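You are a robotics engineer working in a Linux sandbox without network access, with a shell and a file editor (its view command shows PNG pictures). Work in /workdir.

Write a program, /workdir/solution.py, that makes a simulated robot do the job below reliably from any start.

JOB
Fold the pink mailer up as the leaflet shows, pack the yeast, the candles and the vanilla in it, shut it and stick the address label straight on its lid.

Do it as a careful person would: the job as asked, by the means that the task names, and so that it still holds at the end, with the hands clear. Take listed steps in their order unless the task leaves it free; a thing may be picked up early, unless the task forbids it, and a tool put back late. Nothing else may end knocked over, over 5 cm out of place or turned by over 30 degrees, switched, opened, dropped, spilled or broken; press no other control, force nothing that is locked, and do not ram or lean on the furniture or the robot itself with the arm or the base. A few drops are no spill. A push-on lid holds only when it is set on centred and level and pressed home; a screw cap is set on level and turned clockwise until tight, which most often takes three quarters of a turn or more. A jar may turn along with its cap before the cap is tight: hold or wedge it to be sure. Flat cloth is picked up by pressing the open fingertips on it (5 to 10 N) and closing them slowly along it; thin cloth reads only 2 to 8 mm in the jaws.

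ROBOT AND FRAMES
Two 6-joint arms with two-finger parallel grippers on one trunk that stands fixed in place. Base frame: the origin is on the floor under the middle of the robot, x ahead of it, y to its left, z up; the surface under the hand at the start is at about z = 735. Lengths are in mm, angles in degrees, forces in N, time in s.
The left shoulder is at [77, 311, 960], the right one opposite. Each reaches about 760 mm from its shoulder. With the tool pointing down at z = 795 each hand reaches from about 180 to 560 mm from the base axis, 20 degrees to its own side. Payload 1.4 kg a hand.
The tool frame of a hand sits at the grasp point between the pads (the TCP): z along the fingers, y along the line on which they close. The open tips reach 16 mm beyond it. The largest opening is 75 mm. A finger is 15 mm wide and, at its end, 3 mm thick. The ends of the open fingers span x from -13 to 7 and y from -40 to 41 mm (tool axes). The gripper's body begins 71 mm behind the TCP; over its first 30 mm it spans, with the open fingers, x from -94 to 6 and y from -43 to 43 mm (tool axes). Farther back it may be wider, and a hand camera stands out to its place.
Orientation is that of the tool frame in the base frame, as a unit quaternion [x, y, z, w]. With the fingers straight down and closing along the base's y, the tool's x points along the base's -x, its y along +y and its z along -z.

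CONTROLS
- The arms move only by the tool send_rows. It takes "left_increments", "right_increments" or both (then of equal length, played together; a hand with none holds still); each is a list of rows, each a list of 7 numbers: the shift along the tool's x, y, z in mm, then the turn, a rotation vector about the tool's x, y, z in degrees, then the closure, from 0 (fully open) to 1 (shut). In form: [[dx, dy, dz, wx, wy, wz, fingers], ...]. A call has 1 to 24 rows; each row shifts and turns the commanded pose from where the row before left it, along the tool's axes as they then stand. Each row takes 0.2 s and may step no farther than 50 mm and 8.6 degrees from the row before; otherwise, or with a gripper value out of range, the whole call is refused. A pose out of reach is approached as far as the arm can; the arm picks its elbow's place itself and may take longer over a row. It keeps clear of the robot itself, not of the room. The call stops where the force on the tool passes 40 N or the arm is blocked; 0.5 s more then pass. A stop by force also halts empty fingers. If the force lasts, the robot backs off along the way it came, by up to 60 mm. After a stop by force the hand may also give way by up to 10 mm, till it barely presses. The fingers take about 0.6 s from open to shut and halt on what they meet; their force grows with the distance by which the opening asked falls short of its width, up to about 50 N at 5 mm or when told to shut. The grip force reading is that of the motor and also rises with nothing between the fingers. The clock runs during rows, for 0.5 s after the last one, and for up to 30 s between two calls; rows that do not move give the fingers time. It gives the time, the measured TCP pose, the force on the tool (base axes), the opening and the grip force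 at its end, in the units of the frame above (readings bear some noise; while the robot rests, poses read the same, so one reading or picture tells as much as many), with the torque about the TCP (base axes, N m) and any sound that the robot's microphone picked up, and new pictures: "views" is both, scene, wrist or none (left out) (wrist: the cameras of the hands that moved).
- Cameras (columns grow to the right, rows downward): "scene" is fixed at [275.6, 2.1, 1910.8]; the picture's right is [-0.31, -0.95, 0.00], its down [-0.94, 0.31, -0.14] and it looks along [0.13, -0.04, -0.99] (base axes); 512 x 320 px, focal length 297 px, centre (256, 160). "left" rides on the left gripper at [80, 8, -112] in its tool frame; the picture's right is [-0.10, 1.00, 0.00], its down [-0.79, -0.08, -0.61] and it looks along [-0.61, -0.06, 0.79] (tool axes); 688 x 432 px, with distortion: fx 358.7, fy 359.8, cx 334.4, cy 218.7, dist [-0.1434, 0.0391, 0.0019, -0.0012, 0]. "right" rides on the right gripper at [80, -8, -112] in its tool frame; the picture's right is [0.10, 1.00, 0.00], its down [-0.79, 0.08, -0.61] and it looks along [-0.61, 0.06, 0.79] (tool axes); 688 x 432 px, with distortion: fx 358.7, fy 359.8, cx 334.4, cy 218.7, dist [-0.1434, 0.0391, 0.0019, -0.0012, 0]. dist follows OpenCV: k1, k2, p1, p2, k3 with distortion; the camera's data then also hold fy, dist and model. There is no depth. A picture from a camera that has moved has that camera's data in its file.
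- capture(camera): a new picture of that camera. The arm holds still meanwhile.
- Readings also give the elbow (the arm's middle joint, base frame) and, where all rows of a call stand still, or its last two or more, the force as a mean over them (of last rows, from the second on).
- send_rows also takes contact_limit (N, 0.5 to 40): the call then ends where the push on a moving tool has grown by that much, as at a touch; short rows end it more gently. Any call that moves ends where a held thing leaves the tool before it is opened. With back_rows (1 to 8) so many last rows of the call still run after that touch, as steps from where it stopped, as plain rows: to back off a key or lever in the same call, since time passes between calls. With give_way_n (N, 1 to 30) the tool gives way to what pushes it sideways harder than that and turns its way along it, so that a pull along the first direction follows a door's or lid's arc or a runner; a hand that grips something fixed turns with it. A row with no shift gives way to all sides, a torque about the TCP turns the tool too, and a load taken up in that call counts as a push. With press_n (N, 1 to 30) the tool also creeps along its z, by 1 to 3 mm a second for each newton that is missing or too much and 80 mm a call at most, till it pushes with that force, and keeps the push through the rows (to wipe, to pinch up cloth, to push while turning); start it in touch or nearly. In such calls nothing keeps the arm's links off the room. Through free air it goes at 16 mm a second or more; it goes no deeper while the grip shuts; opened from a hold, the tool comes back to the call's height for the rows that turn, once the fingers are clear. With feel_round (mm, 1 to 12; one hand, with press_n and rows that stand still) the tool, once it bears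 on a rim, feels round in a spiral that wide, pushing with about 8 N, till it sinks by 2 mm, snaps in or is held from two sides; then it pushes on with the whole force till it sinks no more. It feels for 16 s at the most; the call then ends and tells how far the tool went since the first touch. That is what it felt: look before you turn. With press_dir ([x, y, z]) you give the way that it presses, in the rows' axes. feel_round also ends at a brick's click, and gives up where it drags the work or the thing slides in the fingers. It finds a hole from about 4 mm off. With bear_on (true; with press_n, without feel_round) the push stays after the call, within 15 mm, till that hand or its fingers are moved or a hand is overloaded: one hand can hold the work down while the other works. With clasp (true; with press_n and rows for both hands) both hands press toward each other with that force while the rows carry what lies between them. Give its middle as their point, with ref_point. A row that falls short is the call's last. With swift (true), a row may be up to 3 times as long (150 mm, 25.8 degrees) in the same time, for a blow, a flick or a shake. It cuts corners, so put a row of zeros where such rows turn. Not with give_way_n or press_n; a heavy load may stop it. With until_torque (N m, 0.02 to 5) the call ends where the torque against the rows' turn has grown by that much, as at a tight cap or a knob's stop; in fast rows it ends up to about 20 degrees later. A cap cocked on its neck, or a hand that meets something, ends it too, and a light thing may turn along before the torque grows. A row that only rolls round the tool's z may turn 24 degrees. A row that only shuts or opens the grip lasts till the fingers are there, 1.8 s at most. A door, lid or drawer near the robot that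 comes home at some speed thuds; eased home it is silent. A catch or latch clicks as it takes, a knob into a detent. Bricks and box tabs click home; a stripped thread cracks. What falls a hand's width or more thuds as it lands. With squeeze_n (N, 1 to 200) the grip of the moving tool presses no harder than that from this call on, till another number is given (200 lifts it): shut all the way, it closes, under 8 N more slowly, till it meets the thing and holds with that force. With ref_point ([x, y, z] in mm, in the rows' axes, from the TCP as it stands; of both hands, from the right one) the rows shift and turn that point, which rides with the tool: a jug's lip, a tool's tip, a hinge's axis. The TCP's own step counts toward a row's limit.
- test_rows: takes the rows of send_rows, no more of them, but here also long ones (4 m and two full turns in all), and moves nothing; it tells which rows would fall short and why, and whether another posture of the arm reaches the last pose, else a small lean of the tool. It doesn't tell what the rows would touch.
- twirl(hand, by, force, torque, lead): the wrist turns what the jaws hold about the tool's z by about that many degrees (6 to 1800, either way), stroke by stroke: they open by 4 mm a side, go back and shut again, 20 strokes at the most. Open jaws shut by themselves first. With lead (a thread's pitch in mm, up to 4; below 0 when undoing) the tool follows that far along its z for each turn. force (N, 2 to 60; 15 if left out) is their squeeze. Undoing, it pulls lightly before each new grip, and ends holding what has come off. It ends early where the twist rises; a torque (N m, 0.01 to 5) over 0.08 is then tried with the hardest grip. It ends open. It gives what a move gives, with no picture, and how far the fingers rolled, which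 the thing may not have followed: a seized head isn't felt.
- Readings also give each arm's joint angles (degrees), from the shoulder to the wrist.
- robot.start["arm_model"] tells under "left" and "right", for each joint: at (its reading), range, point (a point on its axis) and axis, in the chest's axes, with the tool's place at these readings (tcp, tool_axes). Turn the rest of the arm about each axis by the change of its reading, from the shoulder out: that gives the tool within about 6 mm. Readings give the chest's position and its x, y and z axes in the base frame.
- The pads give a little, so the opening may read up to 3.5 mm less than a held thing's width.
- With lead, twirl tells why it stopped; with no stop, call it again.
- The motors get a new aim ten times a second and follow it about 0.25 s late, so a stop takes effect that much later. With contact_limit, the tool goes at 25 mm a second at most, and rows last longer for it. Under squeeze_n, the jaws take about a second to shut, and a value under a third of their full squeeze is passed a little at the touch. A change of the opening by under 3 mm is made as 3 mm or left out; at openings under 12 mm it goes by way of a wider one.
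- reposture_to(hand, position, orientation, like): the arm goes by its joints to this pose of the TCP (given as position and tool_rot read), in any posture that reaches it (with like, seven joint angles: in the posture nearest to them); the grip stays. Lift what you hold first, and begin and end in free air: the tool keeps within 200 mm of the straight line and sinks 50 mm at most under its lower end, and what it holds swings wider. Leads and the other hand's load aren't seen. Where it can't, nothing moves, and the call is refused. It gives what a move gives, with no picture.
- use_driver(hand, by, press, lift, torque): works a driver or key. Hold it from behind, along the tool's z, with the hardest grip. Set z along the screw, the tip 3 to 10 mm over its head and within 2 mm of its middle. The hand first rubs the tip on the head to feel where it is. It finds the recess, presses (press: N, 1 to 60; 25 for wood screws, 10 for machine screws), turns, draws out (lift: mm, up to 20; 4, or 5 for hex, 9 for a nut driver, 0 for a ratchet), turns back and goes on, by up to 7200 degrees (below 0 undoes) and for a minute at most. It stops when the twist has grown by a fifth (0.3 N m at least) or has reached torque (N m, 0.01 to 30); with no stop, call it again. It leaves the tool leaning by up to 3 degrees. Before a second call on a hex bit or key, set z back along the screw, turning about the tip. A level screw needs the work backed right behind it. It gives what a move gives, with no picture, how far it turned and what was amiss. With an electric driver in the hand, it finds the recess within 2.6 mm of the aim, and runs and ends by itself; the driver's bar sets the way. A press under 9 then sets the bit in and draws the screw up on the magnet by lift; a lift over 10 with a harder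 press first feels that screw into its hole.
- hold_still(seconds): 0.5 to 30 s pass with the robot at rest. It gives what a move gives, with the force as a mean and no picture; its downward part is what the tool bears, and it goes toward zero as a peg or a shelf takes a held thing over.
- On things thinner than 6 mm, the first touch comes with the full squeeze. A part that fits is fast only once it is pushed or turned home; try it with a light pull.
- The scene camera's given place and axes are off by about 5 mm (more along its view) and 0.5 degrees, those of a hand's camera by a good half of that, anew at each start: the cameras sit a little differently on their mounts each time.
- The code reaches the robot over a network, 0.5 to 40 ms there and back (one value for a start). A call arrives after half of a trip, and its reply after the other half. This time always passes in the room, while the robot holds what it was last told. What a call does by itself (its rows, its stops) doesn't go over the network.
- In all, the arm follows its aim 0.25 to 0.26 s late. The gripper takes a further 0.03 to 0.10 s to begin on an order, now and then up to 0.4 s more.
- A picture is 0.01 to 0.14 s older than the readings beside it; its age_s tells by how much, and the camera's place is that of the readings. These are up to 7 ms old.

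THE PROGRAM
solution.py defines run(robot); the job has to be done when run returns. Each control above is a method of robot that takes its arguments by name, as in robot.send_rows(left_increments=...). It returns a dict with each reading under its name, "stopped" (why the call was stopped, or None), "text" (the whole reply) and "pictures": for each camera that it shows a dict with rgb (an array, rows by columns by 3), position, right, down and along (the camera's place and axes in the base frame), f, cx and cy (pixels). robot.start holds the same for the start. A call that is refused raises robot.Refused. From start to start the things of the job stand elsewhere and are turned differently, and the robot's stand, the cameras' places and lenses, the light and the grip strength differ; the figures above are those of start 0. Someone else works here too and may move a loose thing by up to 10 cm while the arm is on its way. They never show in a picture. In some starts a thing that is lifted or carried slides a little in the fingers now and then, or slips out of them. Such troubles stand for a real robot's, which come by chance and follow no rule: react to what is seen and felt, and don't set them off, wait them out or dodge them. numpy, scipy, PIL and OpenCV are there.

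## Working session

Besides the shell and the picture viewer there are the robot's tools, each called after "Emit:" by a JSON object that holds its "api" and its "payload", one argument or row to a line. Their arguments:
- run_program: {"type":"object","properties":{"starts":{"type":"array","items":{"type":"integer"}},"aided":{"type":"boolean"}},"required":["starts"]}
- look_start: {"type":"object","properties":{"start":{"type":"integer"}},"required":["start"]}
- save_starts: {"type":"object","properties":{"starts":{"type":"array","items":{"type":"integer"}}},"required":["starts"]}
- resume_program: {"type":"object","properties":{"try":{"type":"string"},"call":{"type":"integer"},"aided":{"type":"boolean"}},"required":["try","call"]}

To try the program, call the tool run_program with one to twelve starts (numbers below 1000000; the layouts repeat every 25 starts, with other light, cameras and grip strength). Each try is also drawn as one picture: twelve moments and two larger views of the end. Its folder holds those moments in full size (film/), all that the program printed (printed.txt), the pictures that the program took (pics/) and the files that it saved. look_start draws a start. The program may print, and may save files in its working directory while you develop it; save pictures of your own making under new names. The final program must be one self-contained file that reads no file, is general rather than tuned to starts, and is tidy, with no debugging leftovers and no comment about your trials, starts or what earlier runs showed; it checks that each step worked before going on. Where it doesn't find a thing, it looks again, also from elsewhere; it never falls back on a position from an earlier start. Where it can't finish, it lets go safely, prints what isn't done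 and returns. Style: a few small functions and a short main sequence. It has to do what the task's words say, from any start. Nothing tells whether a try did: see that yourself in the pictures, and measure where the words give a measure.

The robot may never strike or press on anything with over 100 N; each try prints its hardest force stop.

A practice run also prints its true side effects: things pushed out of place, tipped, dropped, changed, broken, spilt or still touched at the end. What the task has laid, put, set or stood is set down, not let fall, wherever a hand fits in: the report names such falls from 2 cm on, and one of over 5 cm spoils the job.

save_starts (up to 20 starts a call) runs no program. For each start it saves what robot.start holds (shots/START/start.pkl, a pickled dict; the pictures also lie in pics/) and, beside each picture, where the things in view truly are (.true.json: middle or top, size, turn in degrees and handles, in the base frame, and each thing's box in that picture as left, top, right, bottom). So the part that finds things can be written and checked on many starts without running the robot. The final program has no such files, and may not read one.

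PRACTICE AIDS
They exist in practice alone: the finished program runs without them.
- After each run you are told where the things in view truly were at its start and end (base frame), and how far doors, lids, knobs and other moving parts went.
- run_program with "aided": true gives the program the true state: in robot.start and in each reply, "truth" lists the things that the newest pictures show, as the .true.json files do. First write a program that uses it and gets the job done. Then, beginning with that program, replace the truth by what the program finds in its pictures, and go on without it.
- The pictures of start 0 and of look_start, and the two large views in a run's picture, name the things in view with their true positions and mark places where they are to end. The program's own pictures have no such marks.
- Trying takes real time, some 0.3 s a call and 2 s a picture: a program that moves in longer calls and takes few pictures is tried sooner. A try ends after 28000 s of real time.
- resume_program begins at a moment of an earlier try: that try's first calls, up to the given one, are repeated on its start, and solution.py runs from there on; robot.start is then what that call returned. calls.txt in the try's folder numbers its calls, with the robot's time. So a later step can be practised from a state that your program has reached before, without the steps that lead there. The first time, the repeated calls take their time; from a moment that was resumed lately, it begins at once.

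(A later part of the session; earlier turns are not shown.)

```bash
cd /workdir && cat src/c_see.py src/c2_look.py
```

```text
def corners(xs, ys, zs):
    return np.array([(x, y, z) for x in xs for y in ys for z in zs], float)


def hulls(arm):
    """Point clouds whose convex hulls cover an arm: its fingers, palm, camera, wrist and two long links."""
    p, R, _ = arm.pose
    gap = arm.width / 2
    hand_parts = [corners((-100, 8), (-49, 49), (-68, -100)), corners((-80, -8), (-36, 36), (-100, -260)), corners((0, 100), (-26, 26), (-112, -152))]
    for side in (1, -1):
        finger = np.vstack([corners((-11, 8), (gap - 4, gap + 7), (4,)), corners((-100, 8), (gap - 4, gap + 32), (-68,))])
        hand_parts.append(finger * vec(1, side, 1))
    joints, cube = arm.chain(arm.q + arm.cal[:6])[2] + arm.cal[6:9], corners(*[(-48, 48)] * 3)
    links = [np.vstack([a + cube, b + cube]) for a, b in zip(joints[1:5], joints[2:6])]
    return [p + (part - arm.point) @ R.T for part in hand_parts] + links


class View:
    """An undistorted picture: how much each pixel looks like each colour, and which pixels the arms leave free."""

    def __init__(self, picture, arms, carrier=None):
        self.lens = np.array([[picture["f"], 0, picture["cx"]], [0, picture.get("fy", picture["f"]), picture["cy"]], [0, 0, 1]])
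        rgb = cv2.undistort(np.asarray(picture["rgb"], np.float32), self.lens, vec(*picture.get("dist", [0] * 5)))
        r, g, b = cv2.split(cv2.GaussianBlur(rgb, (0, 0), 0.7))
        self.light = total = r + g + b + 60
        matt = np.minimum(total, 450)  # brightness beyond this is mostly glare, which has no colour
        rosy, warm, self.shade = (r + b - 2 * g) / matt, (r - b) / matt, np.log(total)
        self.tints = {
            "pink": np.minimum(rosy / 0.06 - 1, 2 - (g - b) / total / 0.03),
            "yellow": (warm - 0.165) / 0.1,
            "blue": (-0.012 - warm) / 0.05,
            "green": np.minimum(-0.085 - rosy, 0.24 - (r - b) / total) / 0.07,
            "white": (total / cv2.dilate(total, np.ones((81, 81))) - 0.66) / 0.25,
        }
        self.position, self.axes = picture["position"], np.stack([picture[k] for k in ("right", "down", "along")], 1)
        self.carrier = carrier
        if carrier:
            self.q, self.sag = carrier.q, carrier.sag(carrier.q, carrier.push)
            self.rest = carrier.reading.p - carrier.chain(carrier.q)[0]
            self.mount(carrier.cal)
        parts = [part for arm in arms for part in hulls(arm) if ((part - self.position) @ self.axes[:, 2]).min() > 20]
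        self.free = 1 - fill(total.shape, self.outlines(parts))

    def mount(self, cal):
        """Put a hand's camera where this calibration of its arm has it."""
        p, R, _ = self.carrier.true_pose(self.q, cal, self.sag)
        self.position = p + self.rest + R @ (self.carrier.mount[0] + cal[9:12])
        self.axes = R @ rot(np.radians(cal[12:15])) @ self.carrier.mount[1]

    def project(self, points):
        pixels = (points - self.position) @ self.axes
        return pixels[:, :2] / np.maximum(pixels[:, 2:], 20) * self.lens.diagonal()[:2] + self.lens[:2, 2]

    def outlines(self, faces):
        return [self.project(face) for face in faces]

    def evidence(self, colour):
        return np.clip(self.tints[colour], -1, 1) * self.free

    def from_above(self, image, corner, step, size):
        """The image laid on the level plane through corner, with x along its rows; also the map from pixels to it."""
        H = self.lens @ self.axes.T @ np.stack([step * X, step * Y, corner - self.position], 1)
        return cv2.warpPerspective(image, H, (size, size), flags=cv2.INTER_LINEAR | cv2.WARP_INVERSE_MAP), np.linalg.inv(H)

    def edges(self, outlines, colour, reach):
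        """Find the colour's edge near points of a silhouette: their weights on its corners, normals, edge pixels and count."""
        points, blends, normals, first = np.vstack(outlines), [], [], 0
        for outline in outlines:
            for i, j in zip(range(len(outline)), np.roll(range(len(outline)), -1)):
                (du, dv), length = outline[j] - outline[i], norm(outline[j] - outline[i])
                shares = np.arange(3, min(length, 2000) - 2, 3) / max(length, 1)
                blend = np.zeros((len(shares), len(points)))
                blend[:, first + i], blend[:, first + j] = 1 - shares, shares
                normal = vec(dv, -du) / max(length, 1)
                blends.append(blend)
                normals += [normal * np.sign(normal @ (outline[i] - outline.mean(0)))] * len(shares)
            first += len(outline)
        blends, normals = np.vstack(blends), np.reshape(normals, (-1, 2))

        def profile(image, offsets):
            u, v = ((blends @ points)[:, None] + normals[:, None] * offsets[:, None]).T
            return map_coordinates(image, [v, u], order=1).T

        covered = profile(fill(self.free.shape, outlines), vec(2, 4)).max(1) > 0.1
        shown = ~covered & (profile(self.free, vec(-3, 0, 3)).min(1) > 0.9)
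        blends, normals, offsets = blends[shown], normals[shown], np.arange(-reach - 3, reach + 3.1)
        tint, free = (np.lib.stride_tricks.sliding_window_view(profile(m, offsets), 7, 1) for m in (self.tints[colour], self.free))
        inner, outer = tint[..., :2].mean(2), tint[..., 5:].mean(2)
        drop = (tint[..., 2] - tint[..., 4]) * (inner > 0) * (outer < 0) * (free.min(2) > 0.9)
        best = np.arange(len(drop)), (drop * np.exp(-(offsets[3:-3] / reach) ** 2)).argmax(1)
        seen = drop[best] > 0.25
        filled = np.clip((tint[best] - outer[best][:, None]) / np.maximum(inner - outer, 0.1)[best][:, None], 0, 1)
        offset = offsets[best[1]] + filled.sum(1) - 0.5
        return blends[seen], normals[seen], (blends @ points + normals * offset[:, None])[seen], len(seen)


def paint(image, outline, value):
    cv2.fillConvexPoly(image, cv2.convexHull(np.int32(np.clip(outline, -5e3, 5e3) * 16)), value, shift=4)


def fill(shape, outlines):
    mask = np.zeros(shape, np.float32)
    for outline in outlines:
        paint(mask, outline, 1)
    return mask


class Block:
    """A cuboid of one colour. Its state is x, y and the heading of its length."""

    def __init__(self, colour, length, width, bottom, top):
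        self.colour, self.length, self.width, self.top, self.state = colour, length, width, top, np.zeros(3)
        points = corners((-length / 2, length / 2), (-width / 2, width / 2), (bottom, top))
        self.faces = points[np.array([(1, 3, 7, 5), (0, 1, 3, 2), (4, 5, 7, 6), (0, 1, 5, 4), (2, 3, 7, 6)])]

    @property
    def place(self):
        return Place(*self.state[:3])

    def outlines(self, view, state):
        return view.outlines(Place(*state).world(self.faces))

    def footprint(self, state):
        shares = np.linspace(-0.5, 0.5, 7)
        return Place(*state).world(corners(shares * self.length, shares * self.width, (0,)))


class Mailer(Block):
    """The mailer. Its state goes on with the angle of each fold."""

    def __init__(self):
        self.colour, self.top, self.state = "pink", CARD, np.zeros(3 + len(FOLDS))

    def __getitem__(self, name):
        return self.state[3 + FOLDS.index(name)]

    def __setitem__(self, name, angle):
        self.state[3 + FOLDS.index(name)] = angle

    def footprint(self, state):
        return Place(*state[:3]).world(shadow(tuple(self.state[3:])))

    def shown_faces(self, view, state):
        """The side of each panel that faces a camera."""
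        place, folds, faces = Place(*state[:3]), dict(zip(FOLDS, state[3:])), []
        for name, panel in PANELS.items():
            R, t = lift(folds, name)
            shown = CARD * ((place.local(view.position) - t) @ R[:, 2] > 0)
            faces.append(place.world(np.array(panel[3]) @ R.T[:2] + shown * R[:, 2] + t))
        return faces

    def outlines(self, view, state):
        return view.outlines(self.shown_faces(view, state))

    def mismatch(self, view):
        """How badly the present state explains a view: each panel should be pink, and of one shade."""
        labels, evidence = np.zeros(view.free.shape, np.uint8), view.evidence("pink")
        faces = sorted(self.shown_faces(view, self.state), key=lambda face: (face[:, 2].max() > TABLE + 12, -norm(face.mean(0) - view.position)))
        for label, outline in enumerate(view.outlines(faces), 1):
            paint(labels, outline, label)
        inside = (labels > 0) & (evidence > 0)
        means = np.bincount(labels[inside], view.shade[inside]) / np.maximum(np.bincount(labels[inside]), 1)
        return 3 * np.minimum(abs(view.shade[inside] - means[labels[inside]]), 0.5).sum() - evidence[labels > 0].sum()

    def scan(self, views, name, expected):
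        """Set one fold to the angle that explains the views best, preferring the expected one."""
        angles, costs = np.arange(-20 * ("ear" in name[0] or name == "lid"), 116, 5), []
        for self[name] in angles:
            costs.append(sum(map(self.mismatch, views)) + 2 * abs(self[name] - expected))
        self[name] = angles[np.argmin(costs)] + 0.1


def search(view, thing, near, reach, headings, step=3.0):
    """Slide a thing's silhouette over the picture and put it where it matches best; gives that match, up to 1."""
    half = round((reach + 330) / step)
    corner = vec(*near, TABLE + thing.top) - half * step * (X + Y)
    evidence, to_plane = view.from_above(view.evidence(thing.colour), corner, step, 2 * half)
    best, span = -1, round(reach / step)
    for heading in headings:
        state = np.r_[near, heading, thing.state[3:]]
        body = fill(evidence.shape, [cv2.perspectiveTransform(o[None], to_plane)[0] for o in thing.outlines(view, state)])
        rim = cv2.dilate(body, cv2.getStructuringElement(cv2.MORPH_ELLIPSE, (9, 9))) - body
        u, v, w, h = cv2.boundingRect(np.uint8(body + rim))
        pattern = (body / body.sum() - rim / rim.sum())[v:v + h, u:u + w] / 2
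        scores = cv2.matchTemplate(np.pad(evidence, span)[v:v + h + 2 * span, u:u + w + 2 * span], pattern, cv2.TM_CCORR)
        _, score, _, at = cv2.minMaxLoc(scores)
        if score > best:
            best, found = score, np.r_[near + (vec(*at) - span) * step, state[2:]]
    thing.state = found
    return best


def fit(scene, colour, start, spread, reaches, noise=1.0, extra=lambda x: []):
    """Adjust numbers, each expected within its spread, till the outlines that scene gives for them lie on the colour's edges.

    Also gives the share of those outlines that do so in the end.
    """
    x, free = start.copy(), np.nonzero(spread)[0]
    for reach in reaches:
        edges = [view.edges(outlines, colour, reach) for view, outlines in scene(x)]

        def misses(x):
            gaps = [((blends @ np.vstack(outlines) - found) * normals).sum(1) for (_, outlines), (blends, normals, found, _) in zip(scene(x), edges)]
            return np.r_[np.concatenate(gaps) / noise, extra(x), (x - start)[free] / spread[free]]

        now, count = misses(x), sum(len(edge[0]) for edge in edges)
        J = np.stack([misses(x + 0.01 * e) - now for e in np.eye(len(x))[free]], 1) / 0.01
        step, weights = np.zeros(len(free)), np.ones(len(now))
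        for _ in range(8):
            gaps = (now + J @ step)[:count] * noise
            weights[:count] = 1 / (1 + (gaps / max(0.7, reach / 5)) ** 2)
            step = -np.linalg.solve(J.T @ (J * weights[:, None]), J.T @ (now * weights))
        x[free] += step
    return x, (abs(gaps) < 2).sum() / max(30, sum(edge[3] for edge in edges))


def refine(thing, views, spread=(10, 10, 5), reaches=(10, 5, 3, 3)):
    """Fit a thing's silhouette to these views, all but the first of which may be a little askew; gives the share that agrees."""
    n, shifts = len(spread), np.zeros(2 * len(views))

    def scene(x):
        return [(view, [outline + shift for outline in thing.outlines(view, x[:n])]) for view, shift in zip(views, x[n:].reshape(-1, 2))]

    x, share = fit(scene, thing.colour, np.r_[thing.state, shifts], np.r_[spread, 0, 0, shifts[2:] + 1], reaches)
    thing.state = x[:n]
    return share


SIGHT = unit((-0.37, 0, 0.93))  # a hand camera's line of sight just over the fingertips, in tool axes
FINGERTIPS = np.array([(4, 38.5, 0), (4, -38.5, 0)])  # the corners of the open tips that it sees, from TIP
POSTURES = [(180, -15, 0), (180, -29, 15), (180, -10, 45), (220, -25, 40), (255, 0, 40), (135, -20, 30),
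            (90, 0, 35), (105, -10, 45), (90, -20, 20), (90, -40, 0), (90, 0, 5)]


def see(bot, arm=None):
    """A new view from the scene camera, or from this arm's."""
    name = arm.name if arm else "scene"
    return View(bot.robot.capture(camera=name)["pictures"][name], bot.arms, arm)


def see_from(bot, arm, target, R, distances):
    """A view of target from the first of these distances at which the open hand can take the axes R."""
    arm.use()
    for distance in distances:
        pose = Pose(target - R @ (arm.mount[0] + distance * SIGHT), R)
        if pose.p[2] > target[2] + 60 and arm.reaches(pose):
            bot.travel(arm, pose, grip=0)
            bot.wait(0.5)
            return see(bot, arm)


def fingertip(view, point):
    """The pixel at which a dark fingertip ends, looked for near where this point should show."""
    u, v = np.int32(view.project(point[None])[0])
    window = cv2.resize(view.light[v - 22:v + 26, u - 24:u + 24], None, fx=4, fy=4, interpolation=cv2.INTER_CUBIC)
    dark, bright = np.percentile(window, 3), np.median(window[:40])
    parts = cv2.connectedComponents(np.uint8(window < (dark + bright) / 2))[1]
    if bright < dark + 120 or not parts[-1].any():
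        return np.full(2, np.nan)
    rows, columns = np.nonzero(parts == np.bincount(parts[-1][parts[-1] > 0]).argmax())
    top = np.sort(rows)[min(12, len(rows) - 1)]
    return (vec(columns[rows < top + 12].mean(), top) + 0.5) / 4 - 0.5 + (u - 24, v - 22)


def adjust(arm, views, box):
    """Fit the arm's calibration to its views of the mailer and of its own fingertips; gives how well they then agree."""

    def tips(view, cal):
        p, R, _ = arm.true_pose(view.q, cal, view.sag)
        return p + view.rest + FINGERTIPS @ R.T

    def scene(cal):
        for view in views:
            view.mount(cal)
        return [(view, box.outlines(view, box.state)) for view in views]

    def tips_off(cal):
        return np.nan_to_num(views[0].project(tips(views[0], cal)) - seen).ravel() / 0.7

    seen = np.ma.median(np.ma.masked_invalid([[fingertip(view, tip) for tip in tips(view, arm.cal)] for view in views]), 0).filled(np.nan)
    spread = np.repeat((3, 3, 15, 2.5, 0.3), 3)
    cal, share = fit(scene, "pink", np.zeros(15), spread, (60, 45, 30, 20, 12, 8, 8), 11, tips_off)
    if share > 0.6:
        arm.cal = cal
    return share


def calibrate(bot, box):
    """Learn where each hand truly is by looking at the flat blank with it from several sides."""
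    for arm in bot.arms:
        for _ in range(3):
            before, side = box.state.copy(), Place(0, 0, 0, arm.side)
            target = np.maximum(box.place.world(50 * X), (430, -np.inf, 0))
            views = [see_from(bot, arm, target, side(Z, hand(*posture)).R, (290, 260, 330)) for posture in POSTURES]
            views = [view for view in views if view]
            withdraw(bot, arm)
            look(bot, box)
            if len(views) > 2 and norm(box.state - before) < 2 and adjust(arm, views, box) > 0.6:
                break
        else:
            raise Failed(f"the {arm.name} hand's camera did not show the blank where expected")


def rise(bot, arm, height=170):
    """Take the load off a hand and lift it straight up."""
    p, R, _ = arm.aim
    arm.bias *= 0
    ups = [Pose(p + up * Z, R) for up in np.linspace(6, max(12, TABLE + height - p[2]), 4)]
    bot.go(arm, *ups[:1], *[pose for pose in ups if arm.solve(pose, arm.q_aim)[1] < 1][-1:])
    arm.busy = False


def let_go(bot, arm):
    """Unload a hand that is at work, open it, and draw it back along its fingers and then up."""
    if arm.busy:
        arm.bias *= 0
        bot.go(arm, Pose(arm.pose.p, arm.aim.R))
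        if arm.width > 1.5:
            bot.jaws(arm, min(75, arm.width + 25), squeeze_n=200)
        p, R, _ = arm.aim
        back = next((back for back in (65, 40) if arm.reaches(Pose(p - back * R[:, 2], R))), 15)
        bot.go(arm, Pose(p - back * R[:, 2], R), step=15)
        arm.use()
        rise(bot, arm)


def withdraw(bot, arm):
    """Take a raised hand out of the scene camera's sight of the table."""
    arm.use()
    bot.travel(arm, Pose(vec(200, arm.side * 490, TABLE + 240), DOWN), grip=0)


def lookout(bot, arm, box):
    """A view of the mailer from this hand's side."""
    side = box.place.toward(arm)
    return see_from(bot, arm, side.world((-10, 65, 25)), side(Z, hand(105, -10, 35)).R, (400, 370, 340, 310))


def look(bot, box, arms=(), loose=()):
    """Find the mailer anew, with the scene camera and from the lookouts of these arms. The loose folds may stand at any angle."""
    views = [view for view in [lookout(bot, arm, box) for arm in arms] if view]
    views.insert(0, see(bot))
    spread = [10, 10, 5] + [6 if name in loose else 3 * (box[name] not in (0, 90)) for name in FOLDS]
    expected = box.state.copy()
    for attempt in range(3):
        for name in loose:
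            box.scan(views, name, expected[3 + FOLDS.index(name)])
        share = refine(box, views, spread)
        if share > 0.6 and (attempt or not loose):
            return
        if share <= 0.6 and attempt < 2:
            search(views[0], box, expected[:2], 130, expected[2] + np.arange(-48, 49, 4))
    if share < 0.45:
        raise Failed("the mailer is not to be seen as it should be")
```

```bash
cd /workdir && cat src/d2_set.py src/e_pack.py
```

```text
class Table:
    """What lies on the table, and the place at which the mailer is folded."""

    def __init__(self):
        self.box = Mailer()
        self.cartons = {"yeast": Block("yellow", 75, 50, 0, 20), "candles": Block("blue", 85, 42, 0, 18), "vanilla": Block("green", 66, 46, 0, 18)}
        self.label, self.feeder = Block("white", 85, 60, 75, 75), Block(None, 118, 120, 0, 75)
        self.edge, self.station = 0.0, np.zeros(3)

    def gap(self, thing, state):
        """How near a thing in this state would come to the others."""
        others = [other.footprint(other.state) for other in (self.box, self.feeder, *self.cartons.values()) if other is not thing]
        return cdist(thing.footprint(state), np.vstack(others)).min()


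def front_edge(view):
    """The x at which the bright table top begins."""
    light, bare = (view.from_above(image, vec(100, -550, TABLE), 4, 240)[0][:, :80] for image in (view.light, view.free * (view.tints["pink"] < 0)))
    return 108 + 4 * ((light[:, 4:] - light[:, :-4]) * bare[:, 4:] * bare[:, :-4]).sum(0).argmax()


def spot(view, thing, near, reach, headings):
    """Whether a small thing shows within reach of near; if so its state is set."""
    before = thing.state
    if view and search(view, thing, near, reach, headings) + refine(thing, [view], reaches=(5, 3, 3)) > 1.05:
        return True
    thing.state = before
    return False


def find(bot, table, thing):
    """Look for a carton or the label: with the scene camera, then with that of the hand on its side."""
    arm, y, headings = (bot.right, -450, range(-70, 71, 10)) if thing is table.label else (bot.left, 220, range(-90, 90, 10))
    withdraw(bot, arm)
    if spot(see(bot), thing, vec(table.edge + 290, y), 280, headings):
        return
    for y in (400, 200, 560, 0):
        target = vec(table.edge + 250, arm.side * y, TABLE)
        if spot(see_from(bot, arm, target, hand(180, -15, 0), (400, 360)), thing, target[:2], 230, headings):
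            return
    raise Failed(f"nothing {thing.colour} is to be seen")


def survey(bot, table):
    """Find everything, and choose a place for the folding that is clear of the feeder."""
    for arm in bot.arms:
        withdraw(bot, arm)
    view = see(bot)
    table.edge = front_edge(view)
    search(view, table.box, vec(420, -50), 330, range(-180, 180, 6))
    look(bot, table.box)
    calibrate(bot, table.box)
    for thing in (*table.cartons.values(), table.label):
        find(bot, table, thing)
    table.feeder.state = np.r_[table.label.place.world(40 * X)[:2], table.label.state[2]]
    x = np.clip(bot.origin[0] + 372, table.edge + 72, table.edge + 160)
    table.station = vec(x, np.clip(table.feeder.footprint(table.feeder.state)[:, 1].max() + 350, *(bot.origin[1] + vec(-42, 25))), 0)


def route(bot, table):
    """States through which the blank gets to its station, keeping clear of other things, the table's back and the trunk."""
    box, start, shares = table.box, table.box.state[:3], np.linspace(0, 1, 13)[:, None]
    short = wrap(-start[2])

    def gaps(state):
        xs = box.footprint(state)[:, 0]
        return table.gap(box, state), table.edge + 495 - xs.max(), xs.min() - 130, xs.mean() - table.edge, state[0] - bot.origin[0] - 315

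    def cost(path):
        return (np.maximum(wanted - [*map(gaps, path)], 0) ** 2).sum() + 3 * abs(np.diff(path, axis=0)).sum()

    wanted = np.minimum(30, gaps(table.station))
    return min((start + shares * np.r_[table.station[:2] - start[:2], swing] + np.sin(np.pi * shares) * bend
                for swing in (short, short - math.copysign(360, short)) for bend in corners((0, -50, 50), (0, -50, 50), (0,))), key=cost)


def slide(bot, arms, path):
    """Move hands that press on a thing so that it goes along path, then ease their sideways push."""
    spots = {arm: Place(*path[0]).local(arm.pose.p) for arm in arms}
    ways = {arm: np.zeros(3) for arm in arms}
    for i in range(1, len(path) + 4):
        targets, state = {}, path[min(i, len(path) - 1)]
        for arm in arms:
            p, R, f = arm.aim
            to = np.r_[Place(*state).world(spots[arm])[:2], p[2]]
            if i < len(path):
                ways[arm] = (to - p) / max(8, norm(to - p))
            targets[arm] = Pose(to, R, f[2] * (Z - 0.4 * ways[arm]))
        if i >= len(path) and all(norm(targets[arm].p - arm.pose.p) < 3 for arm in arms):
            break
        rows = max(len(between(arm.aim, targets[arm], 12, 6)) for arm in arms)
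        bot.play({arm: between(arm.aim, targets[arm], 12, 6, rows) for arm in arms})
        for arm in arms:
            arm.sync()
        show(bot, arms[-1], Place(0, 0, 0), 'slide', targets[arms[-1]])
    for arm in arms:
        arm.bias *= 0
    bot.play({arm: [Pose(*arm.aim[:2], arm.push * Z)] * 2 for arm in arms})


def drag(bot, table, thing, spots, path, force):
    """Press on these spots of a thing, each with its own hand, and slide it along path as far as that goes."""

    def works(arm, pose):
        camera = table.feeder.place.local(pose.p + pose.R @ CAMERA)
        return arm.reaches(pose) + 5 * (camera[2] > 105 or abs(camera[:2]).max() > 100)

    with tolerating():
        for arm, spot in spots.items():
            arm.use()
            side, points = Place(0, 0, 0, arm.side), [Place(*state).world(spot + up * Z) for state in path for up in (0, 55)]
            postures = [hand(*posture) for posture in ((90, 0, 35), (90, 0, 12), (120, 0, 15), (150, -10, 15), (150, -35, 25), (110, -30, 40))]
            R = max(postures, key=lambda R: sum(works(arm, Pose(p, side(Z, R).R)) for p in points))
            hold(bot, arm, side, side.local(points[0]), R, force, height=55)
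        slide(bot, list(spots), path)
        thing.state[:3] = path[-1]
    for arm in spots:
        rise(bot, arm, 90)
        withdraw(bot, arm)


def at_station(table, slack=1):
    off = table.box.state[:3] - table.station
    return (abs(vec(*off[:2], wrap(off[2]))) < slack * vec(7, 10, 2.5)).all()


def bring_to_station(bot, table):
    """Drag the blank with both hands till it lies square at the folding place."""
    box = table.box
    for attempt in range(10):
        look(bot, box)
        if at_station(table, 1 + attempt / 10):
            box.state[2] = wrap(box.state[2])
            return
        path = route(bot, table)
        path = path[abs(path[:, 2] - path[0, 2]) < 52]
        span = norm(path[-1, :2] - path[0, :2]) + 2 * abs(path[-1, 2] - path[0, 2])
        path = path[np.unique(np.linspace(0, len(path) - 1, int(span / 30) + 2).round().astype(int))]
        across = turn(Z, -(path[0, 2] + path[-1, 2]) / 2) @ Y * vec(108, 135, 0)
        drag(bot, table, box, {arm: arm.side * across + CARD * Z for arm in bot.arms}, path, 8)
    raise Failed("the blank could not be brought to the folding place")


LEANS = (35, 20, 5, -10)  # of the hand on a carton; only with the first does it clear the upright lid


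def grasp(place, lean):
    """The hand's pose on a carton that lies at place."""
    return place((-5 * lean / 35, 0, 7), hand(180, -lean, 0))


def can_come_at(arm, place, lean):
    p, R, _ = grasp(place, lean)
    return all(arm.reaches(Pose(p + offset, R)) for offset in (0 * Z, 50 * Z, -85 * R[:, 2]))


def way_to_take(arm, carton):
    """The greatest lean with which the hand can come at the carton; its heading is turned to suit."""
    for lean in LEANS:
        for heading in wrap(carton.state[2], 180) + vec(0, 180):
            if can_come_at(arm, Place(*carton.state[:2], heading), lean):
                carton.state[2] = heading
                return lean


def take(bot, arm, carton, lean):
    """Look at a carton from close by, grip it gently across its width and lift it; gives whether that worked."""
    before = carton.state
    postures = [grasp(carton.place, other).R for other in sorted(LEANS, key=lambda other: abs(other - lean))]
    views = (see_from(bot, arm, carton.place.world(10 * Z), R, (260, 235)) for R in postures + [hand(180, -29, 0), DOWN])
    view = next(filter(None, views), None)
    if not spot(view, carton, before[:2], 30, before[2] + np.arange(-20, 21, 10)):
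        return False
    cart(bot, carton, 'seen')
    pose = grasp(carton.place, lean)
    arm.grip = 1 - (carton.width + 18) / 75
    bot.land(arm, pose, 32 * Z)
    bot.jaws(arm, 0, rows=6, squeeze_n=8)
    bot.go(arm, Pose(pose.p + 12 * Z, pose.R), step=6)
    cart(bot, carton, 'lifted')
    if holds(arm, carton):
        bot.go(arm, Pose(pose.p + 36 * Z, pose.R), step=12)
    return holds(arm, carton)


def holds(arm, carton):
    return abs(arm.width + 1 - carton.width) < 5


def put(bot, arm, carton, pose, back):
    """Set the carton down, coming from pose + back, and leave the same way; gives whether it was still in the hand."""
    for away in (back, 10 * unit(back)):
        bot.go(arm, Pose(pose.p + away, pose.R), step=20)
        arm.sync()
    bot.go(arm, pose, step=4)
    held = holds(arm, carton)
    bot.jaws(arm, carton.width + 6, squeeze_n=200)
    bot.go(arm, Pose(pose.p + 20 * unit(back), pose.R), step=8)
    bot.go(arm, Pose(pose.p + back, pose.R))
    cart(bot, carton, 'put')
    return held


def relook(bot, table, carton):
    """Leave a carton that was missed or lost, and find it anew."""
    bot.jaws(bot.left, carton.width + 12, squeeze_n=200)
    rise(bot, bot.left, 130)
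    find(bot, table, carton)


def draw_nearer(bot, table, carton):
    """Slide a carton that is too far off to be gripped toward the left hand's side, by a fingertip on its top."""
    toward = vec(*unit(vec(400, 280) - carton.state[:2]), 0)
    paths = [carton.state + np.outer((0, 25, 50, 75), turn(Z, off) @ toward) for off in (0, 25, -25, 50, -50)]
    path = max(paths, key=lambda path: min(20, *(table.gap(carton, state) for state in path[1:])))
    drag(bot, table, carton, {bot.left: carton.top * Z}, path, 5)
    find(bot, table, carton)


def free_spot(arm, table, carton, lean):
    """Where beside the folding place a hand with this lean can put a carton, to take it next with as much lean as may be."""
    spots = corners(table.edge + np.arange(65, 430, 10), table.station[1] + vec(325, 350, 375, 400), (0,))
    spots = [state for state in sorted(spots, key=lambda state: state[0] + 3 * state[1]) if table.gap(carton, state) > 24]
    for next_lean in LEANS[:max(1, LEANS.index(lean))]:
        for state in spots:
            if can_come_at(arm, Place(*state - 15 * X), next_lean) and can_come_at(arm, Place(*state), lean):
                return state
    raise Failed(f"there is no room to move the {carton.colour} carton aside")


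def set_aside(bot, table, carton):
    """See to it that a carton lies beside the folding place, in a way that lets the fully leaning hand take it."""
    arm = bot.left
    for _ in range(8):
        lean = way_to_take(arm, carton)
        clear = min(carton.footprint(carton.state)[:, 1].min() - 290, carton.place.world(-190 * X)[1] - 215) > table.station[1]
        if lean == LEANS[0] and clear:
            return
        if lean is None:
            draw_nearer(bot, table, carton)
            continue
        goal = free_spot(arm, table, carton, lean)
        print('move', carton.colour, carton.state, lean, goal)
        pose = grasp(Place(*goal), lean)
        with tolerating():
            if take(bot, arm, carton, lean):
                bot.travel(arm, Pose(pose.p + 36 * Z, pose.R))
                if holds(arm, carton) and put(bot, arm, carton, pose, 36 * Z):
                    carton.state = goal
                    rise(bot, arm, 100)
                    continue
        relook(bot, table, carton)
    raise Failed(f"the {carton.colour} carton could not be moved aside")


def clear_station(bot, table):
    for carton in sorted(table.cartons.values(), key=lambda carton: -carton.state[1]):
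        set_aside(bot, table, carton)
    withdraw(bot, bot.left)


def bring_in(bot, arm, box, carton, y, tilt):
    """Set the held carton down in the box at y, the hand leaning away from the side wall by tilt; gives whether it got there."""
    lean, edge = turn(X, tilt), np.sign(tilt) * carton.width / 2 * Y
    pose = box(vec(3, y, CARD) - edge + lean @ (edge + 7 * Z), lean @ hand(180, -35, 0))
    back = 100 * box.axes @ lean @ Z
    low, high = (box((3, 215, z), hand(180, -35, 0)) for z in (45, 110))
    with tolerating():
        bot.travel(arm, low)
        if not holds(arm, carton):
            return False
        bot.go(arm, high, Pose(pose.p + back, pose.R), step=25)
        arrived = holds(arm, carton) and put(bot, arm, carton, pose, back)
        bot.go(arm, high)
        return arrived
    if holds(arm, carton):
        rise(bot, arm, 110)
        bot.go(arm, high, low, step=25)
        home = grasp(carton.place, 35)
        bot.travel(arm, Pose(home.p + 36 * Z, home.R))
        put(bot, arm, carton, home, 36 * Z)
    return False


def stow(bot, table, carton, y, tilt):
    arm, box = bot.left, table.box
    for _ in range(5):
        if way_to_take(arm, carton) != LEANS[0]:
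            set_aside(bot, table, carton)
        with tolerating():
            if take(bot, arm, carton, 35) and bring_in(bot, arm, box.place, carton, y, tilt):
                return
        relook(bot, table, carton)
        look(bot, box)
        if (abs(box.place.local(carton.place.origin))[:2] < (55, 88)).all():
            return
    raise Failed(f"the {carton.colour} carton could not be put into the box")


def pack(bot, table):
    for name, y, tilt in (("yeast", 50, 23), ("candles", -54, -23), ("vanilla", -4, 0)):
        stow(bot, table, table.cartons[name], y, tilt)
    rise(bot, bot.left)
    look(bot, table.box, bot.arms)
```

```bash
cd /workdir && cat src/f_lid.py src/g_label.py dev/dt.py mk.sh dev/dry2.py dev/st.py
```

```text
UPRIGHT = {"back": 90}


def bend_flap(bot, arm, box):
    """Grip the tuck flap by its corner and turn it forward while the lid leans back."""
    side = box.toward(arm)

    def at(flap, lid, out=0, pull=0):
        R, t = lift({**UPRIGHT, "lid": lid, "flap": flap}, "flap")
        along = turn(Z, 245) @ X
        return side(R @ (vec(286, 58, CARD / 2) - out * along) + t, R @ frame(along, -X), pull * turn(Y, -lid) @ X)

    arm.use()
    bot.travel(arm, at(0, 0, 70), grip=0.2)
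    bot.land(arm, at(0, 0), at(0, 0, 25).p - at(0, 0).p)
    bot.jaws(arm, 0, rows=6, squeeze_n=25)
    show(bot, arm, side, 'gripped')
    for flap in (30, 60, 90, 110, 122):
        bot.follow(arm, at(flap, -0.36 * flap, pull=3))
        show(bot, arm, side, 'flap %d' % flap)
    bot.wait(3)
    arm.bias *= 0
    bot.go(arm, at(96, -24), step=8)
    bot.jaws(arm, 30, squeeze_n=200)
    bot.go(arm, at(96, -24, 60), step=15)
    show(bot, arm, side, 'flap left')
    bot.go(arm, Pose(arm.aim.p + 90 * side.axes[:, 1], arm.aim.R))
    rise(bot, arm)


def fold_wing(bot, arm, box):
    """Push a wing round with one finger, then squeeze it toward the lid."""
    side = box.toward(arm)
    folds = {**UPRIGHT, "lid": -9}
    lid, t = lift(folds, "lid")

    def at(angle, opening, push=0, out=0):
        R, t = lift({**folds, ("wing", 1): angle}, ("wing", 1))
        tool = hand(258, np.interp(angle, (0, 110), (-8, 5)), 44)
        across = tool[:, 1] * np.sign(tool[0, 1])
        return side(R @ vec(178, 130 + out, -3) + t + across * opening / 2, tool, push * R[:, 2])

    arm.use()
    bot.travel(arm, at(-22, 62, out=60), grip=1 - 62 / 75)
    arm.sync()
    for angle, push in ((-22, 0), (0, 1), (25, 3), (50, 3), (75, 3), (95, 3), (115, 3), (135, 3)):
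        bot.follow(arm, at(angle, 62, push))
        show(bot, arm, side, 'wing %d' % angle, at(angle, 62, push))
    shut = side(lid @ vec(178, 40, 8) + t, hand(261, 6, 44))
    arm.bias *= 0.5
    bot.go(arm, shut, step=5, grip=1 - 15 / 75, squeeze_n=25)
    bot.wait(3)
    show(bot, arm, side, 'pinched')
    arm.bias *= 0
    bot.go(arm, at(110, 62), step=8, grip=1 - 62 / 75, squeeze_n=200)
    bot.go(arm, Pose(arm.aim.p + side.axes @ vec(0, 90, 20), arm.aim.R), step=15)
    show(bot, arm, side, 'wing left')
    rise(bot, arm)


def shut_lid(bot, arm, box):
    """Straddle the lid's front edge, so that one finger tucks the flap in while the other brings the lid down."""
    side = box.toward(arm)

    def move(lid, tip, finger, opening, push):
        tool = turn(Y, np.interp(lid, (-8, 20, 64, 72, 90), (-4, 0, -28, -12, -8))) @ hand(90, 0, np.interp(lid, (0, 64), (45, 36)))
        across = tool[:, 1] * np.sign(tool[0, 1])
        if opening is None:
            R, t = lift({**UPRIGHT, "lid": lid}, "lid")
            opening = (t - tip) @ R[:, 2] / (across @ R[:, 2])
        return side(tip - finger * across * opening / 2, tool, push), 1 - opening / 75

    def on_flap(lid, flap, opening=None):
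        R, t = lift({**UPRIGHT, "lid": lid, "flap": flap}, "flap")
        push = (flap - 60) / 14 * R[:, 2] if opening else vec(np.interp(lid, (-2, 10, 45), (0, -1.5, 0)), 0, np.interp(lid, (20, 64), (-4, -2.5)))
        return move(lid, R @ vec(288, 25, 0) + t, -1, opening, push)

    def on_lid(lid, opening, push):
        R, t = lift({**UPRIGHT, "lid": lid}, "lid")
        return move(lid, R @ vec(208, 25, 0) + t, 1, opening, push * R[:, 2])

    def follow(*steps):
        for pose, grip in steps:
            bot.go(arm, pose, step=6, grip=grip, squeeze_n=15)
            show(bot, arm, side, 'w %.0f' % (75 - 75 * grip), pose)
            arm.sync(side.axes[:, 1])

    arm.use((4, 0, 0))
    (p, R, _), grip = on_flap(-8, 60, 62)
    bot.travel(arm, Pose(p + side.axes @ vec(0, 110, 25), R), grip)
    bot.go(arm, Pose(p + 25 * Z, R))
    arm.sync()
    follow(on_flap(-8, 60, 62), on_flap(-6, 88, 62), on_flap(-4, 108, 56))
    follow(*[on_flap(lid, np.interp(lid, (22, 55), (110, 120))) for lid in (-2, 10, 22, 34, 45, 55, 64)])
    follow(on_lid(70, 62, 3), on_lid(78, 75, 4), on_lid(86, 75, 5))
    for push in (8, 16):
        bot.go(arm, on_lid(92, 75, push)[0], step=4)
        show(bot, arm, side, 'push %d' % push)
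    bot.wait(5)
    rise(bot, arm)
    show(bot, arm, side, 'left')


DABBING = hand(170, -5, 35)


def swing_box(bot, arm, box, angle):
    """Push the shut box round by one corner, to where the label hand can meet it square."""
    side, R, end = box.toward(arm), hand(90, -30, 25), 4.2 * angle - 71
    arm.use()
    bot.travel(arm, side((-90, 82, 130), R), grip=1)
    bot.go(arm, side((-90, 82, 40), R))
    bot.go(arm, side((end, 82, 40), R), step=9)
    bot.go(arm, side((end - 20, 82, 50), R))
    rise(bot, arm)


def pinch_axes(arm, label):
    """The hand's axes at the label: fingers along it, or as little askew as the arm needs."""
    choices = [turn(Z, skew) @ hand(90, -45, 0) for skew in (0, 8, 16, 24, -8, -16)]
    return max(choices, key=lambda R: min(14, *(arm.room(label((-55, 0, z), R)) for z in (75, 130))))


def peeled(place, R, length, height):
    """The hand's pose when that much of the label hangs free between the fingertips and a surface."""
    return place((-28 + 0.29 * length, 0, height + 0.71 * length), R)


def take_label(bot, arm, label, R):
    """Pinch the label's free end and peel it off the feeder."""
    arm.use()
    bot.travel(arm, label((-55, 0, 130), R), grip=1 - 30 / 75)
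    bot.go(arm, label((-55, 0, 75), R))
    arm.sync()
    bot.follow(arm, *[peeled(label, R, 0, 75)] * 2)
    lab(bot, arm, label, 'at')
    bot.jaws(arm, 0, rows=6, squeeze_n=30)
    lab(bot, arm, label, 'shut')
    bot.go(arm, peeled(label, R, 50, 75), step=5)
    lab(bot, arm, label, 'peel')
    bot.go(arm, peeled(label, R, 110, 75), step=5)
    lab(bot, arm, label, 'peeled')


def stick_label(bot, arm, helper, spot, R):
    """Lay the label on the lid from its far end, have the helper pin it there, and draw the fingers off it."""
    bot.travel(arm, peeled(spot, R, 105, 72))
    arm.sync()
    lab(bot, arm, spot, 'over')
    bot.follow(arm, peeled(spot, R, 82, 72))
    bot.go(arm, peeled(spot, R, 18, 72), step=5)
    lab(bot, arm, spot, 'laid')
    helper.use()
    bot.travel(helper, spot((28, 0, 150), DABBING), grip=1)
    bot.land(helper, spot((28, 0, 90), DABBING))
    bot.go(helper, spot((28, 0, 72), DABBING), spot((28, 0, 72), DABBING, -8 * Z), step=5)
    lab(bot, helper, spot, 'pinned')
    bot.jaws(arm, 20, squeeze_n=200)
    p, R, _ = arm.aim
    bot.go(arm, Pose(p + spot.axes @ vec(-50, 0, 15), R), step=5)
    rise(bot, arm)
    lab(bot, arm, spot, 'off')


def dab(bot, arm, spot):
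    """Press the label down along its length with closed fingers."""
    R = DABBING
    arm.bias *= 0
    for x in (36, 18, 7, -4, -15, -26, -37):
        top = vec(x, 0, 72)
        bot.go(arm, Pose(arm.pose.p + 8 * Z, arm.aim.R), spot(top + 8 * Z, R), spot(top, R), spot(top, R, -9 * Z), step=5)
    rise(bot, arm)
    lab(bot, arm, spot, 'dabbed')


np.set_printoptions(precision=1, suppress=True, linewidth=200)
import pickle,time,traceback,glob
LONG={'front':'front wall','back':'back wall','lid':'lid','flap':'tuck flap'}; ABBR={'front':'F','back':'B','lid':'lid','flap':'flap'}
for s_,w_ in((1,'left'),(-1,'right')):
    for k_,l_,a_ in(('front ear','front ear','e%sF'),('back ear','back ear','e%sB'),('wing','lid wing','w%s'),('outer','outer wall','%so'),('top','wall top','%st'),('inner','inner wall','%si')):
        LONG[k_,s_]=w_+' '+l_; ABBR[k_,s_]=a_%w_[0].upper()
SHORT={'pink mailer '+LONG[k]:ABBR[k] for k in LONG}
D=dict(calls=0,T={},age={},off=(np.zeros(2),np.zeros(2),0.),truth=False,looks=0,table=None,verbose=True)
_print=print
def print(*a):
    with open('log.txt','a') as f: _print(*a,file=f)
def ang(n):
    t=D['T'].get('pink mailer '+LONG[n]); return t['now'] if t else 0.
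def toworld(x,y,h):
    a,b,d=D['off']; return np.r_[b+(turn(Z,d)@vec(x-a[0],y-a[1],0))[:2],wrap(h+d)]
def truebox(raw=False):
    T,A=D['T'],D['age']; l,r='pink mailer left wall top','pink mailer right wall top'
    if A.get('pink mailer',-1)>=min(A.get(l,-1),A.get(r,-1)): t=T['pink mailer']; v=(*t['centre'][:2],t['yaw']+90)
    else: l,r=vec(*T[l]['pivot']),vec(*T[r]['pivot']); v=(*(l+r)[:2]/2,math.degrees(math.atan2(r[0]-l[0],l[1]-r[1])))
    return vec(*v) if raw else toworld(*v)
def tr(b):
    o=[]; done=all(ang((k,s))>80 for k in('top',) for s in(1,-1))
    for t in b.last.get('truth') or []:
        if 'now' in t and abs(t['now'])>1.9 and not(done and 86<t['now']<94 and ('wall' in t['name'] or 'ear' in t['name'])): o.append('%s=%.0f'%(SHORT.get(t['name'],t['name']),t['now']))
    return ' '.join(['M%.0f,%.0f y%.0f t%s'%(*truebox(),D['T'].get('pink mailer',{}).get('tilt'))]+sorted(o)) if D['T'] else ''
def show(b,arm,F,tag='',aim=None):
    i=lambda v:','.join('%.0f'%x for x in v)
    print('  #%d'%D['calls'],tag,arm.name[0],'tip',i(F.local(arm.pose.p)),'err',i(F.local(arm.pose.p)-F.local((aim or arm.aim).p)),'F',i(F.axes.T@arm.force),'w',arm.width,tr(b))
def tab(b,arm,tag):
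    if not D['T']: return
    a,t,i=[ang((k,arm.side)) for k in('outer','top','inner')]
    r=np.radians(np.cumsum([a,t,i])); y=98.5+np.cos(r)@[69,7,68.5]; z=np.sin(r)@[69,7,68.5]
    print('  #%d'%D['calls'],tag,'w',arm.width,'F',arm.force,'at',Place(*truebox()).toward(arm).local(arm.pose.p),a,t,i,'tab %.1f %.1f'%(y,z),'clicks',b.clicks)
NAMES={'yellow':'yeast','blue':'candles','green':'vanilla','white':'address label'}
def cart(b,c,tag):
    t=D['T'].get(NAMES[c.colour])
    if not t: return
    w=toworld(*t['centre'][:2],t['yaw']+90); M=Place(*truebox())
    print('  #%d'%D['calls'],tag,t['name'],'est',c.state,'off',c.state[:2]-w[:2],'%.1f'%wrap(c.state[2]-w[2],180),'z',t['centre'][2],'tilt',t['tilt'],'w',b.left.width,'inbox',M.local(vec(*w[:2],0))[:2],'%.0f'%wrap(w[2]-M.heading,180))
def lab(b,arm,P,tag):
    t=D['T'].get('address label')
    if not t: return
    w=toworld(*t['centre'][:2],t['yaw']+90)
    print('  #%d'%D['calls'],tag,'tip',P.local(arm.pose.p),'F',arm.force,'w',arm.width,P.local(vec(*w[:2],t['centre'][2])),'yaw %.1f'%wrap(w[2]-P.heading),'tilt',t['tilt'],t['foot_top_z'])
KEEP=('q_aim','push','bias','lag','grip','point','cal','sent','q','reading','width','force','busy','adrift')
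def armstate(a): return {k:(tuple(v) if isinstance(v,Pose) else v if np.isscalar(v) else v.copy()) for k in KEEP for v in[getattr(a,k)]}
def setarm(a,d): a.__dict__.update({k:Pose(*v) if isinstance(v,tuple) else v for k,v in d.items()})
def things(t): return [t.box,t.label,t.feeder,*t.cartons.values()]
SEEN=[]
_see,_look,_adjust=see,look,adjust
def see(b,arm=None):
    v=_see(b,arm); p=dict(D['cap']['pictures'][arm.name if arm else 'scene']); p['rgb']=cv2.imencode('.png',np.asarray(p['rgb']))[1]
    SEEN.append((p,[armstate(a) for a in b.arms],arm.name if arm else None)); return v
def adjust(arm,views,box):
    s=_adjust(arm,views,box); print('cal',arm.name,len(views),'%.2f'%s,arm.cal)
    if D['T']: t=truebox(True); D['off']=(t[:2],box.state[:2].copy(),wrap(box.state[2]-t[2]))
    return s
_crease=crease
def crease(*a):
    h=_crease(*a); print('  held',h); return h
def look(b,box,arms=(),loose=()):
    SEEN.clear(); before=box.state.copy(); t0=time.time(); err=None
    try: _look(b,box,arms,loose)
    except Failed as e: err=e
    D['looks']+=1; true=np.r_[truebox(),[ang(n) for n in FOLDS]] if D['T'] else None
    pickle.dump((SEEN,before,true,D['step'],loose),open('look%02d.pkl'%D['looks'],'wb'))
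    if D['T']:
        d=wrap(box.state-true)
        print('#%d look%d'%(D['calls'],D['looks']),box.state[:3],'off',d[:3],' '.join('%s=%.0f%s'%(ABBR[n],t,'(%+.0f)'%e if abs(e)>2.5 else '') for n,t,e in zip(FOLDS,true[3:],d[3:]) if abs(t)>1.9 or abs(e)>2.5),err or '')
        if D['truth'] and D['step'] not in list(STEPS)[:3]: box.state=true; err=None
    else: print('#%d look%d'%(D['calls'],D['looks']),box.state,err or '')
    if err: raise err
    return box.place
def devrun(robot,resume=None,stop=None,truth=False,steps=None):
    class Shim: pass
    steps=steps or STEPS; s=Shim(); table=Table(); first=0; points={}
    if resume:
        run_=glob.glob('/workdir/runs/%s*'%resume)[0]; s.start=pickle.load(open(run_+'/start.pkl','rb')); points=pickle.load(open(run_+'/points.pkl','rb'))
        name=min(points,key=lambda k:(round(abs(points[k]['t']-robot.start['time_s']),1),-points[k]['i'])); P=points[name]; print('resume',name,P['t'],robot.start['time_s'])
        first=list(steps).index(name); points={k:v for k,v in points.items() if v['i']<P['i']}
    else: s.start=robot.start
    pickle.dump(dict(s.start),open('start.pkl','wb')); b=Bot(s); note=b.note
    def rec(r):
        note(r)
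        for t in r.get('truth') or []: D['T'][t['name']]=t; D['age'][t['name']]=D['calls']
        for l in r['text'].split('\n'):
            if 'out of reach' in l or l and not l.startswith(('left','right','time_s','chest','truth','stops so','picture','scene')): print('  #%d TEXT'%D['calls'],l.replace('approached as far as the arm can: ','')[:170])
    b.note=rec; rec({**robot.start,'text':''})
    if resume:
        for a,d in zip(b.arms,P['arms']): setarm(a,d)
        for t,v in zip(things(table),P['things']): t.state=v
        table.edge,table.station=P['table']; D.update(P['D'])
    class Count:
        Refused=getattr(robot,'Refused',Exception)
        def capture(s,camera):
            D['calls']+=1; D['cap']=r=robot.capture(camera=camera)
            for t in r.get('truth') or []: D['T'][t['name']]=t; D['age'][t['name']]=D['calls']
            return r
        def __getattr__(s,n):
            D['calls']+=1; return getattr(robot,n)
    b.robot=Count(); D['truth']=truth; D['bot']=b; D['table']=table
    for i,(n,step) in list(enumerate(steps.items()))[first:]:
        D['step']=n
        points[n]=dict(i=i,t=b.last['time_s'],arms=[armstate(a) for a in b.arms],things=[t.state.copy() for t in things(table)],table=(table.edge,table.station),D=pickle.loads(pickle.dumps({k:D[k] for k in('calls','T','age','off','looks')})))
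        pickle.dump(points,open('points.pkl','wb')); print('== %s  resume call %d  t=%.0f'%(n,D['calls']+1,b.last['time_s']))
        if n==stop: break
        try: step(b,table)
        except Failed as e:
            print('FAILED',n,'#%d'%D['calls'],e,[f.name for f in traceback.extract_tb(e.__traceback__)][1:],tr(b)); _print('FAILED',n,e); return
        if i==0:
            print('edge',table.edge,'station',table.station)
            for c in things(table)[3:]+[table.label]: cart(b,c,'found')
    print('END t=%.0f'%b.last['time_s'],tr(b))
#!/bin/sh
# mk.sh "devrun arguments" [extra dev file]
cat src/a_core.py src/b_blank.py src/c_see.py src/c2_look.py src/d_fold.py src/d2_set.py src/e_pack.py src/f_lid.py src/g_label.py src/h_main.py dev/dt.py $2 > solution.py
printf '\n\ndef run(robot):\n    devrun(robot,%s)\n' "$1" >> solution.py
"""whole-sequence dry run without vision: python3 dev/dry2.py LAYOUT.. (env DX,DY,DH shift the box at each look)"""
import sys,pickle,os,json,numpy as np
W='/workdir/tmp/dry/'+sys.argv[1]; os.makedirs(W,exist_ok=True); os.chdir(W)
geo={}; exec(open('/workdir/dev/geo.py').read(),geo)
KNOWN=[('raise the front wall','hands'),('stick on the label','feeder'),('raise the front wall','r keepout'),('crease the front wall','r keepout')]*('ALL' not in os.environ)
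def one(s):
    open('log.txt','w').close()
    G={}; exec(compile(open('/workdir/tmp/sol_dry.py').read(),'solution.py','exec'),G); D=G['D']; vec=G['vec']
    st=pickle.load(open('/workdir/shots/%d/start.pkl'%s,'rb')); st.pop('truth',None); T={}
    for c in ['scene','right','left']:
        for t in json.load(open(f'/workdir/shots/{s}/pics/000_{c}.true.json'))['things']: T[t['name']]=t
    arms=[G['Arm'](n,st) for n in('left','right')]; v0=G['View'](st['pictures']['scene'],arms); warn={}
    def flag(k,v):
        f=sys._getframe(); names=[]
        while f: names.append(f.f_code.co_name); f=f.f_back
        who=[n for n in names if n not in('flag','send','play','go','travel','send_rows','land','follow','jaws','<listcomp>','<dictcomp>','check','command','see_from','<lambda>')][0]
        k=(D['step'],who,k); warn[k]=min(v,warn.get(k,1e9))
    class Fake:
        t=0; start=st
        def step(s,dt):
            s.t+=dt; b=D['bot']; r=dict(time_s=s.t,stopped=None,text='heard: click' if D['step'].startswith('lock') and np.linalg.norm(b.left.push+b.right.push)>29 else '',pictures={})
            for a in b.arms:
                q=a.q_aim; p,R=a.chain(q)[:2]; k=a.name+'_'
                r.update({k+'joint angles':list(np.insert(q,2,0)),k+'tool_rot':G['Rotation'].from_matrix(R).as_quat(),k+'position':p-R@G['TIP'],k+'wrist_force':[0,0,0],k+'gripper_width':round(max(2.5,75*(1-a.grip)),1)})
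            return r
        def send_rows(s,**k): return s.step(.5+.2*len(k.get('left_increments') or k['right_increments']))
        def hold_still(s,seconds): return s.step(seconds)
    pics=[0]
    def see(b,arm=None): pics[0]+=1; return v0
    def search(view,th,*a):
        if not th.state.any(): t=T[G['NAMES'].get(th.colour,'pink mailer')]; th.state=np.r_[*t['centre'][:2],G['wrap'](t['yaw']+90),th.state[3:]]
        return 1
    def look(b,box,arms=(),loose=()):
        for a in arms:
            if not G['lookout'](b,a,box): flag('no lookout '+a.name,0)
        pics[0]+=1
        if D['step'] in('crease the left wall','crease the front wall') and not D.get(D['step']): D[D['step']]=1; box.state[:3]=D['table'].station+[float(os.environ.get(k,0)) for k in('DX','DY','DH')]
        return box.place
    def adj(a,v,b):
        G['print']('views',len(v))
        if 'CAL' in os.environ:
            import glob
            logs=sorted(glob.glob('/workdir/runs/07[89]_*/log.txt')); L=open(logs[(s*7+int(os.environ['CAL']))%len(logs)]).read().split('\n')
            a.cal=np.array([l for l in L if l.startswith('cal '+a.name)][-1].split('[')[1].strip(']').split(),float)
        return 1
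    G.update(see=see,search=search,look=look,refine=lambda *a,**k:1,adjust=adj,holds=lambda *a:True)
    cmd=G['Arm'].steer; last={}
    def command(a,*args):
        out=cmd(a,*args); q=a.q_aim; m=np.minimum(q-a.limits[:,0],a.limits[:,1]-q)
        if m.min()<5: flag('%s J%d'%(a.name[0],m.argmin()),m.min())
        w=round(75*(1-a.grip)/5)*5; P=geo['handpts'](G['Pose'](out.p+out.R@G['TIP'],out.R),w,a.side); near=P[abs(P[:,1])<300,0]
        if len(near) and near.min()<162: flag(a.name[0]+' keepout',near.min())
        p,R,_=a.true_pose(q); P=np.vstack([geo['handpts'](G['Pose'](p,R),w,a.side),geo['armpts'](a,q)]); last[a.side]=P[::3]; tb=D['table']
        if len(last)==2:
            d=G['cdist'](*last.values()).min()
            if d<20: flag('hands',d)
        if tb.feeder.state.any():
            L=tb.feeder.place.local(P); d=np.linalg.norm(np.maximum(abs(L-[0,0,37.5])-[59,60,37.5],0),axis=1).min()
            if d<10: flag('feeder',d)
            if d<10 and 'V' in os.environ: print(D['step'],'tip',tb.box.place.local(p).round(),'pt',tb.box.place.local(P[np.linalg.norm(np.maximum(abs(L-[0,0,37.5])-[59,60,37.5],0),axis=1).argmin()]).round(),'feeder',tb.feeder.state,d)
        d=(tb.edge+495+(P[:,2]-735)*.55-P[:,0]).min()
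        if tb.edge and d<20: flag('leaflet',d)
        if 'travel' in [sys._getframe(i).f_code.co_name for i in(1,2)] or 'let_go' in [sys._getframe(i).f_code.co_name for i in range(4,9)] and p[2]>735+100:
            if tb.box.state.any():
                L=tb.box.place.local(P); F=dict(zip(G['FOLDS'],tb.box.state[3:]))
                if (abs(L[:,1])<280).any():
                    d={n:geo['pdist'](L,F,n).min() for n in G['PANELS']}; n=min(d,key=d.get)
                    if d[n]<14: flag('%s %s'%(a.name[0],n),d[n]); 'V' in os.environ and print(D['step'],n,d[n].round(),'tip',tb.box.place.local(p).round(),'pt',L[geo['pdist'](L,F,n).argmin()].round(),[c.state for c in tb.cartons.values()])
        return out
    G['Arm'].steer=command; G['_print']=lambda *a,**k:print(*a,**k) if k else None
    f=Fake(); G['run'](f); log=open('log.txt').read().split('\n')
    print('##',s,'t=%.0f calls %d pics %d'%(f.t,D['calls'],pics[0]),*[l for l in log if l.startswith(('edge','FAILED','trouble'))],'views',*[l[6:] for l in log if l.startswith('views')])
    print('  ','; '.join('%s/%s %s %.0f'%(*k,v) for k,v in warn.items() if (k[0],k[2]) not in KNOWN),flush=True)
for s in sys.argv[1:]: one(int(s))
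"""python3 dev/st.py BATCH : retries and troubles per run"""
import sys,glob,re
for b in sys.argv[1:]:
  for r in sorted(glob.glob('/workdir/runs/%s_*'%b),key=lambda r:int(r.split('start')[1])):
    out=[]; T=open(r+'/log.txt').read()
    for sec in T.split('== ')[1:]:
        name=sec.split('  resume')[0]; n=len(re.findall(r'look\d+',sec)); tr=[t[:42] for t in re.findall(r'trouble: (.*)',sec)]
        tr+=['slip']*sec.count('held False')+['REACH:'+x for x in set(re.findall(r"out of reach.*?: the arm (?:would |can't )([\w' ]{4,22})",sec))]
        base={'find the things':3,'lay the blank straight':5,'push the blank on':2}.get(name,1)
        if n>base or tr: out.append('%s x%d %s'%(name,n,[(t,tr.count(t)) if tr.count(t)>1 else t for t in dict.fromkeys(tr)] or ''))
    print(r.split('/')[-1],'|',' | '.join(out),'|',T.strip().split('\n')[-1][:60])
```

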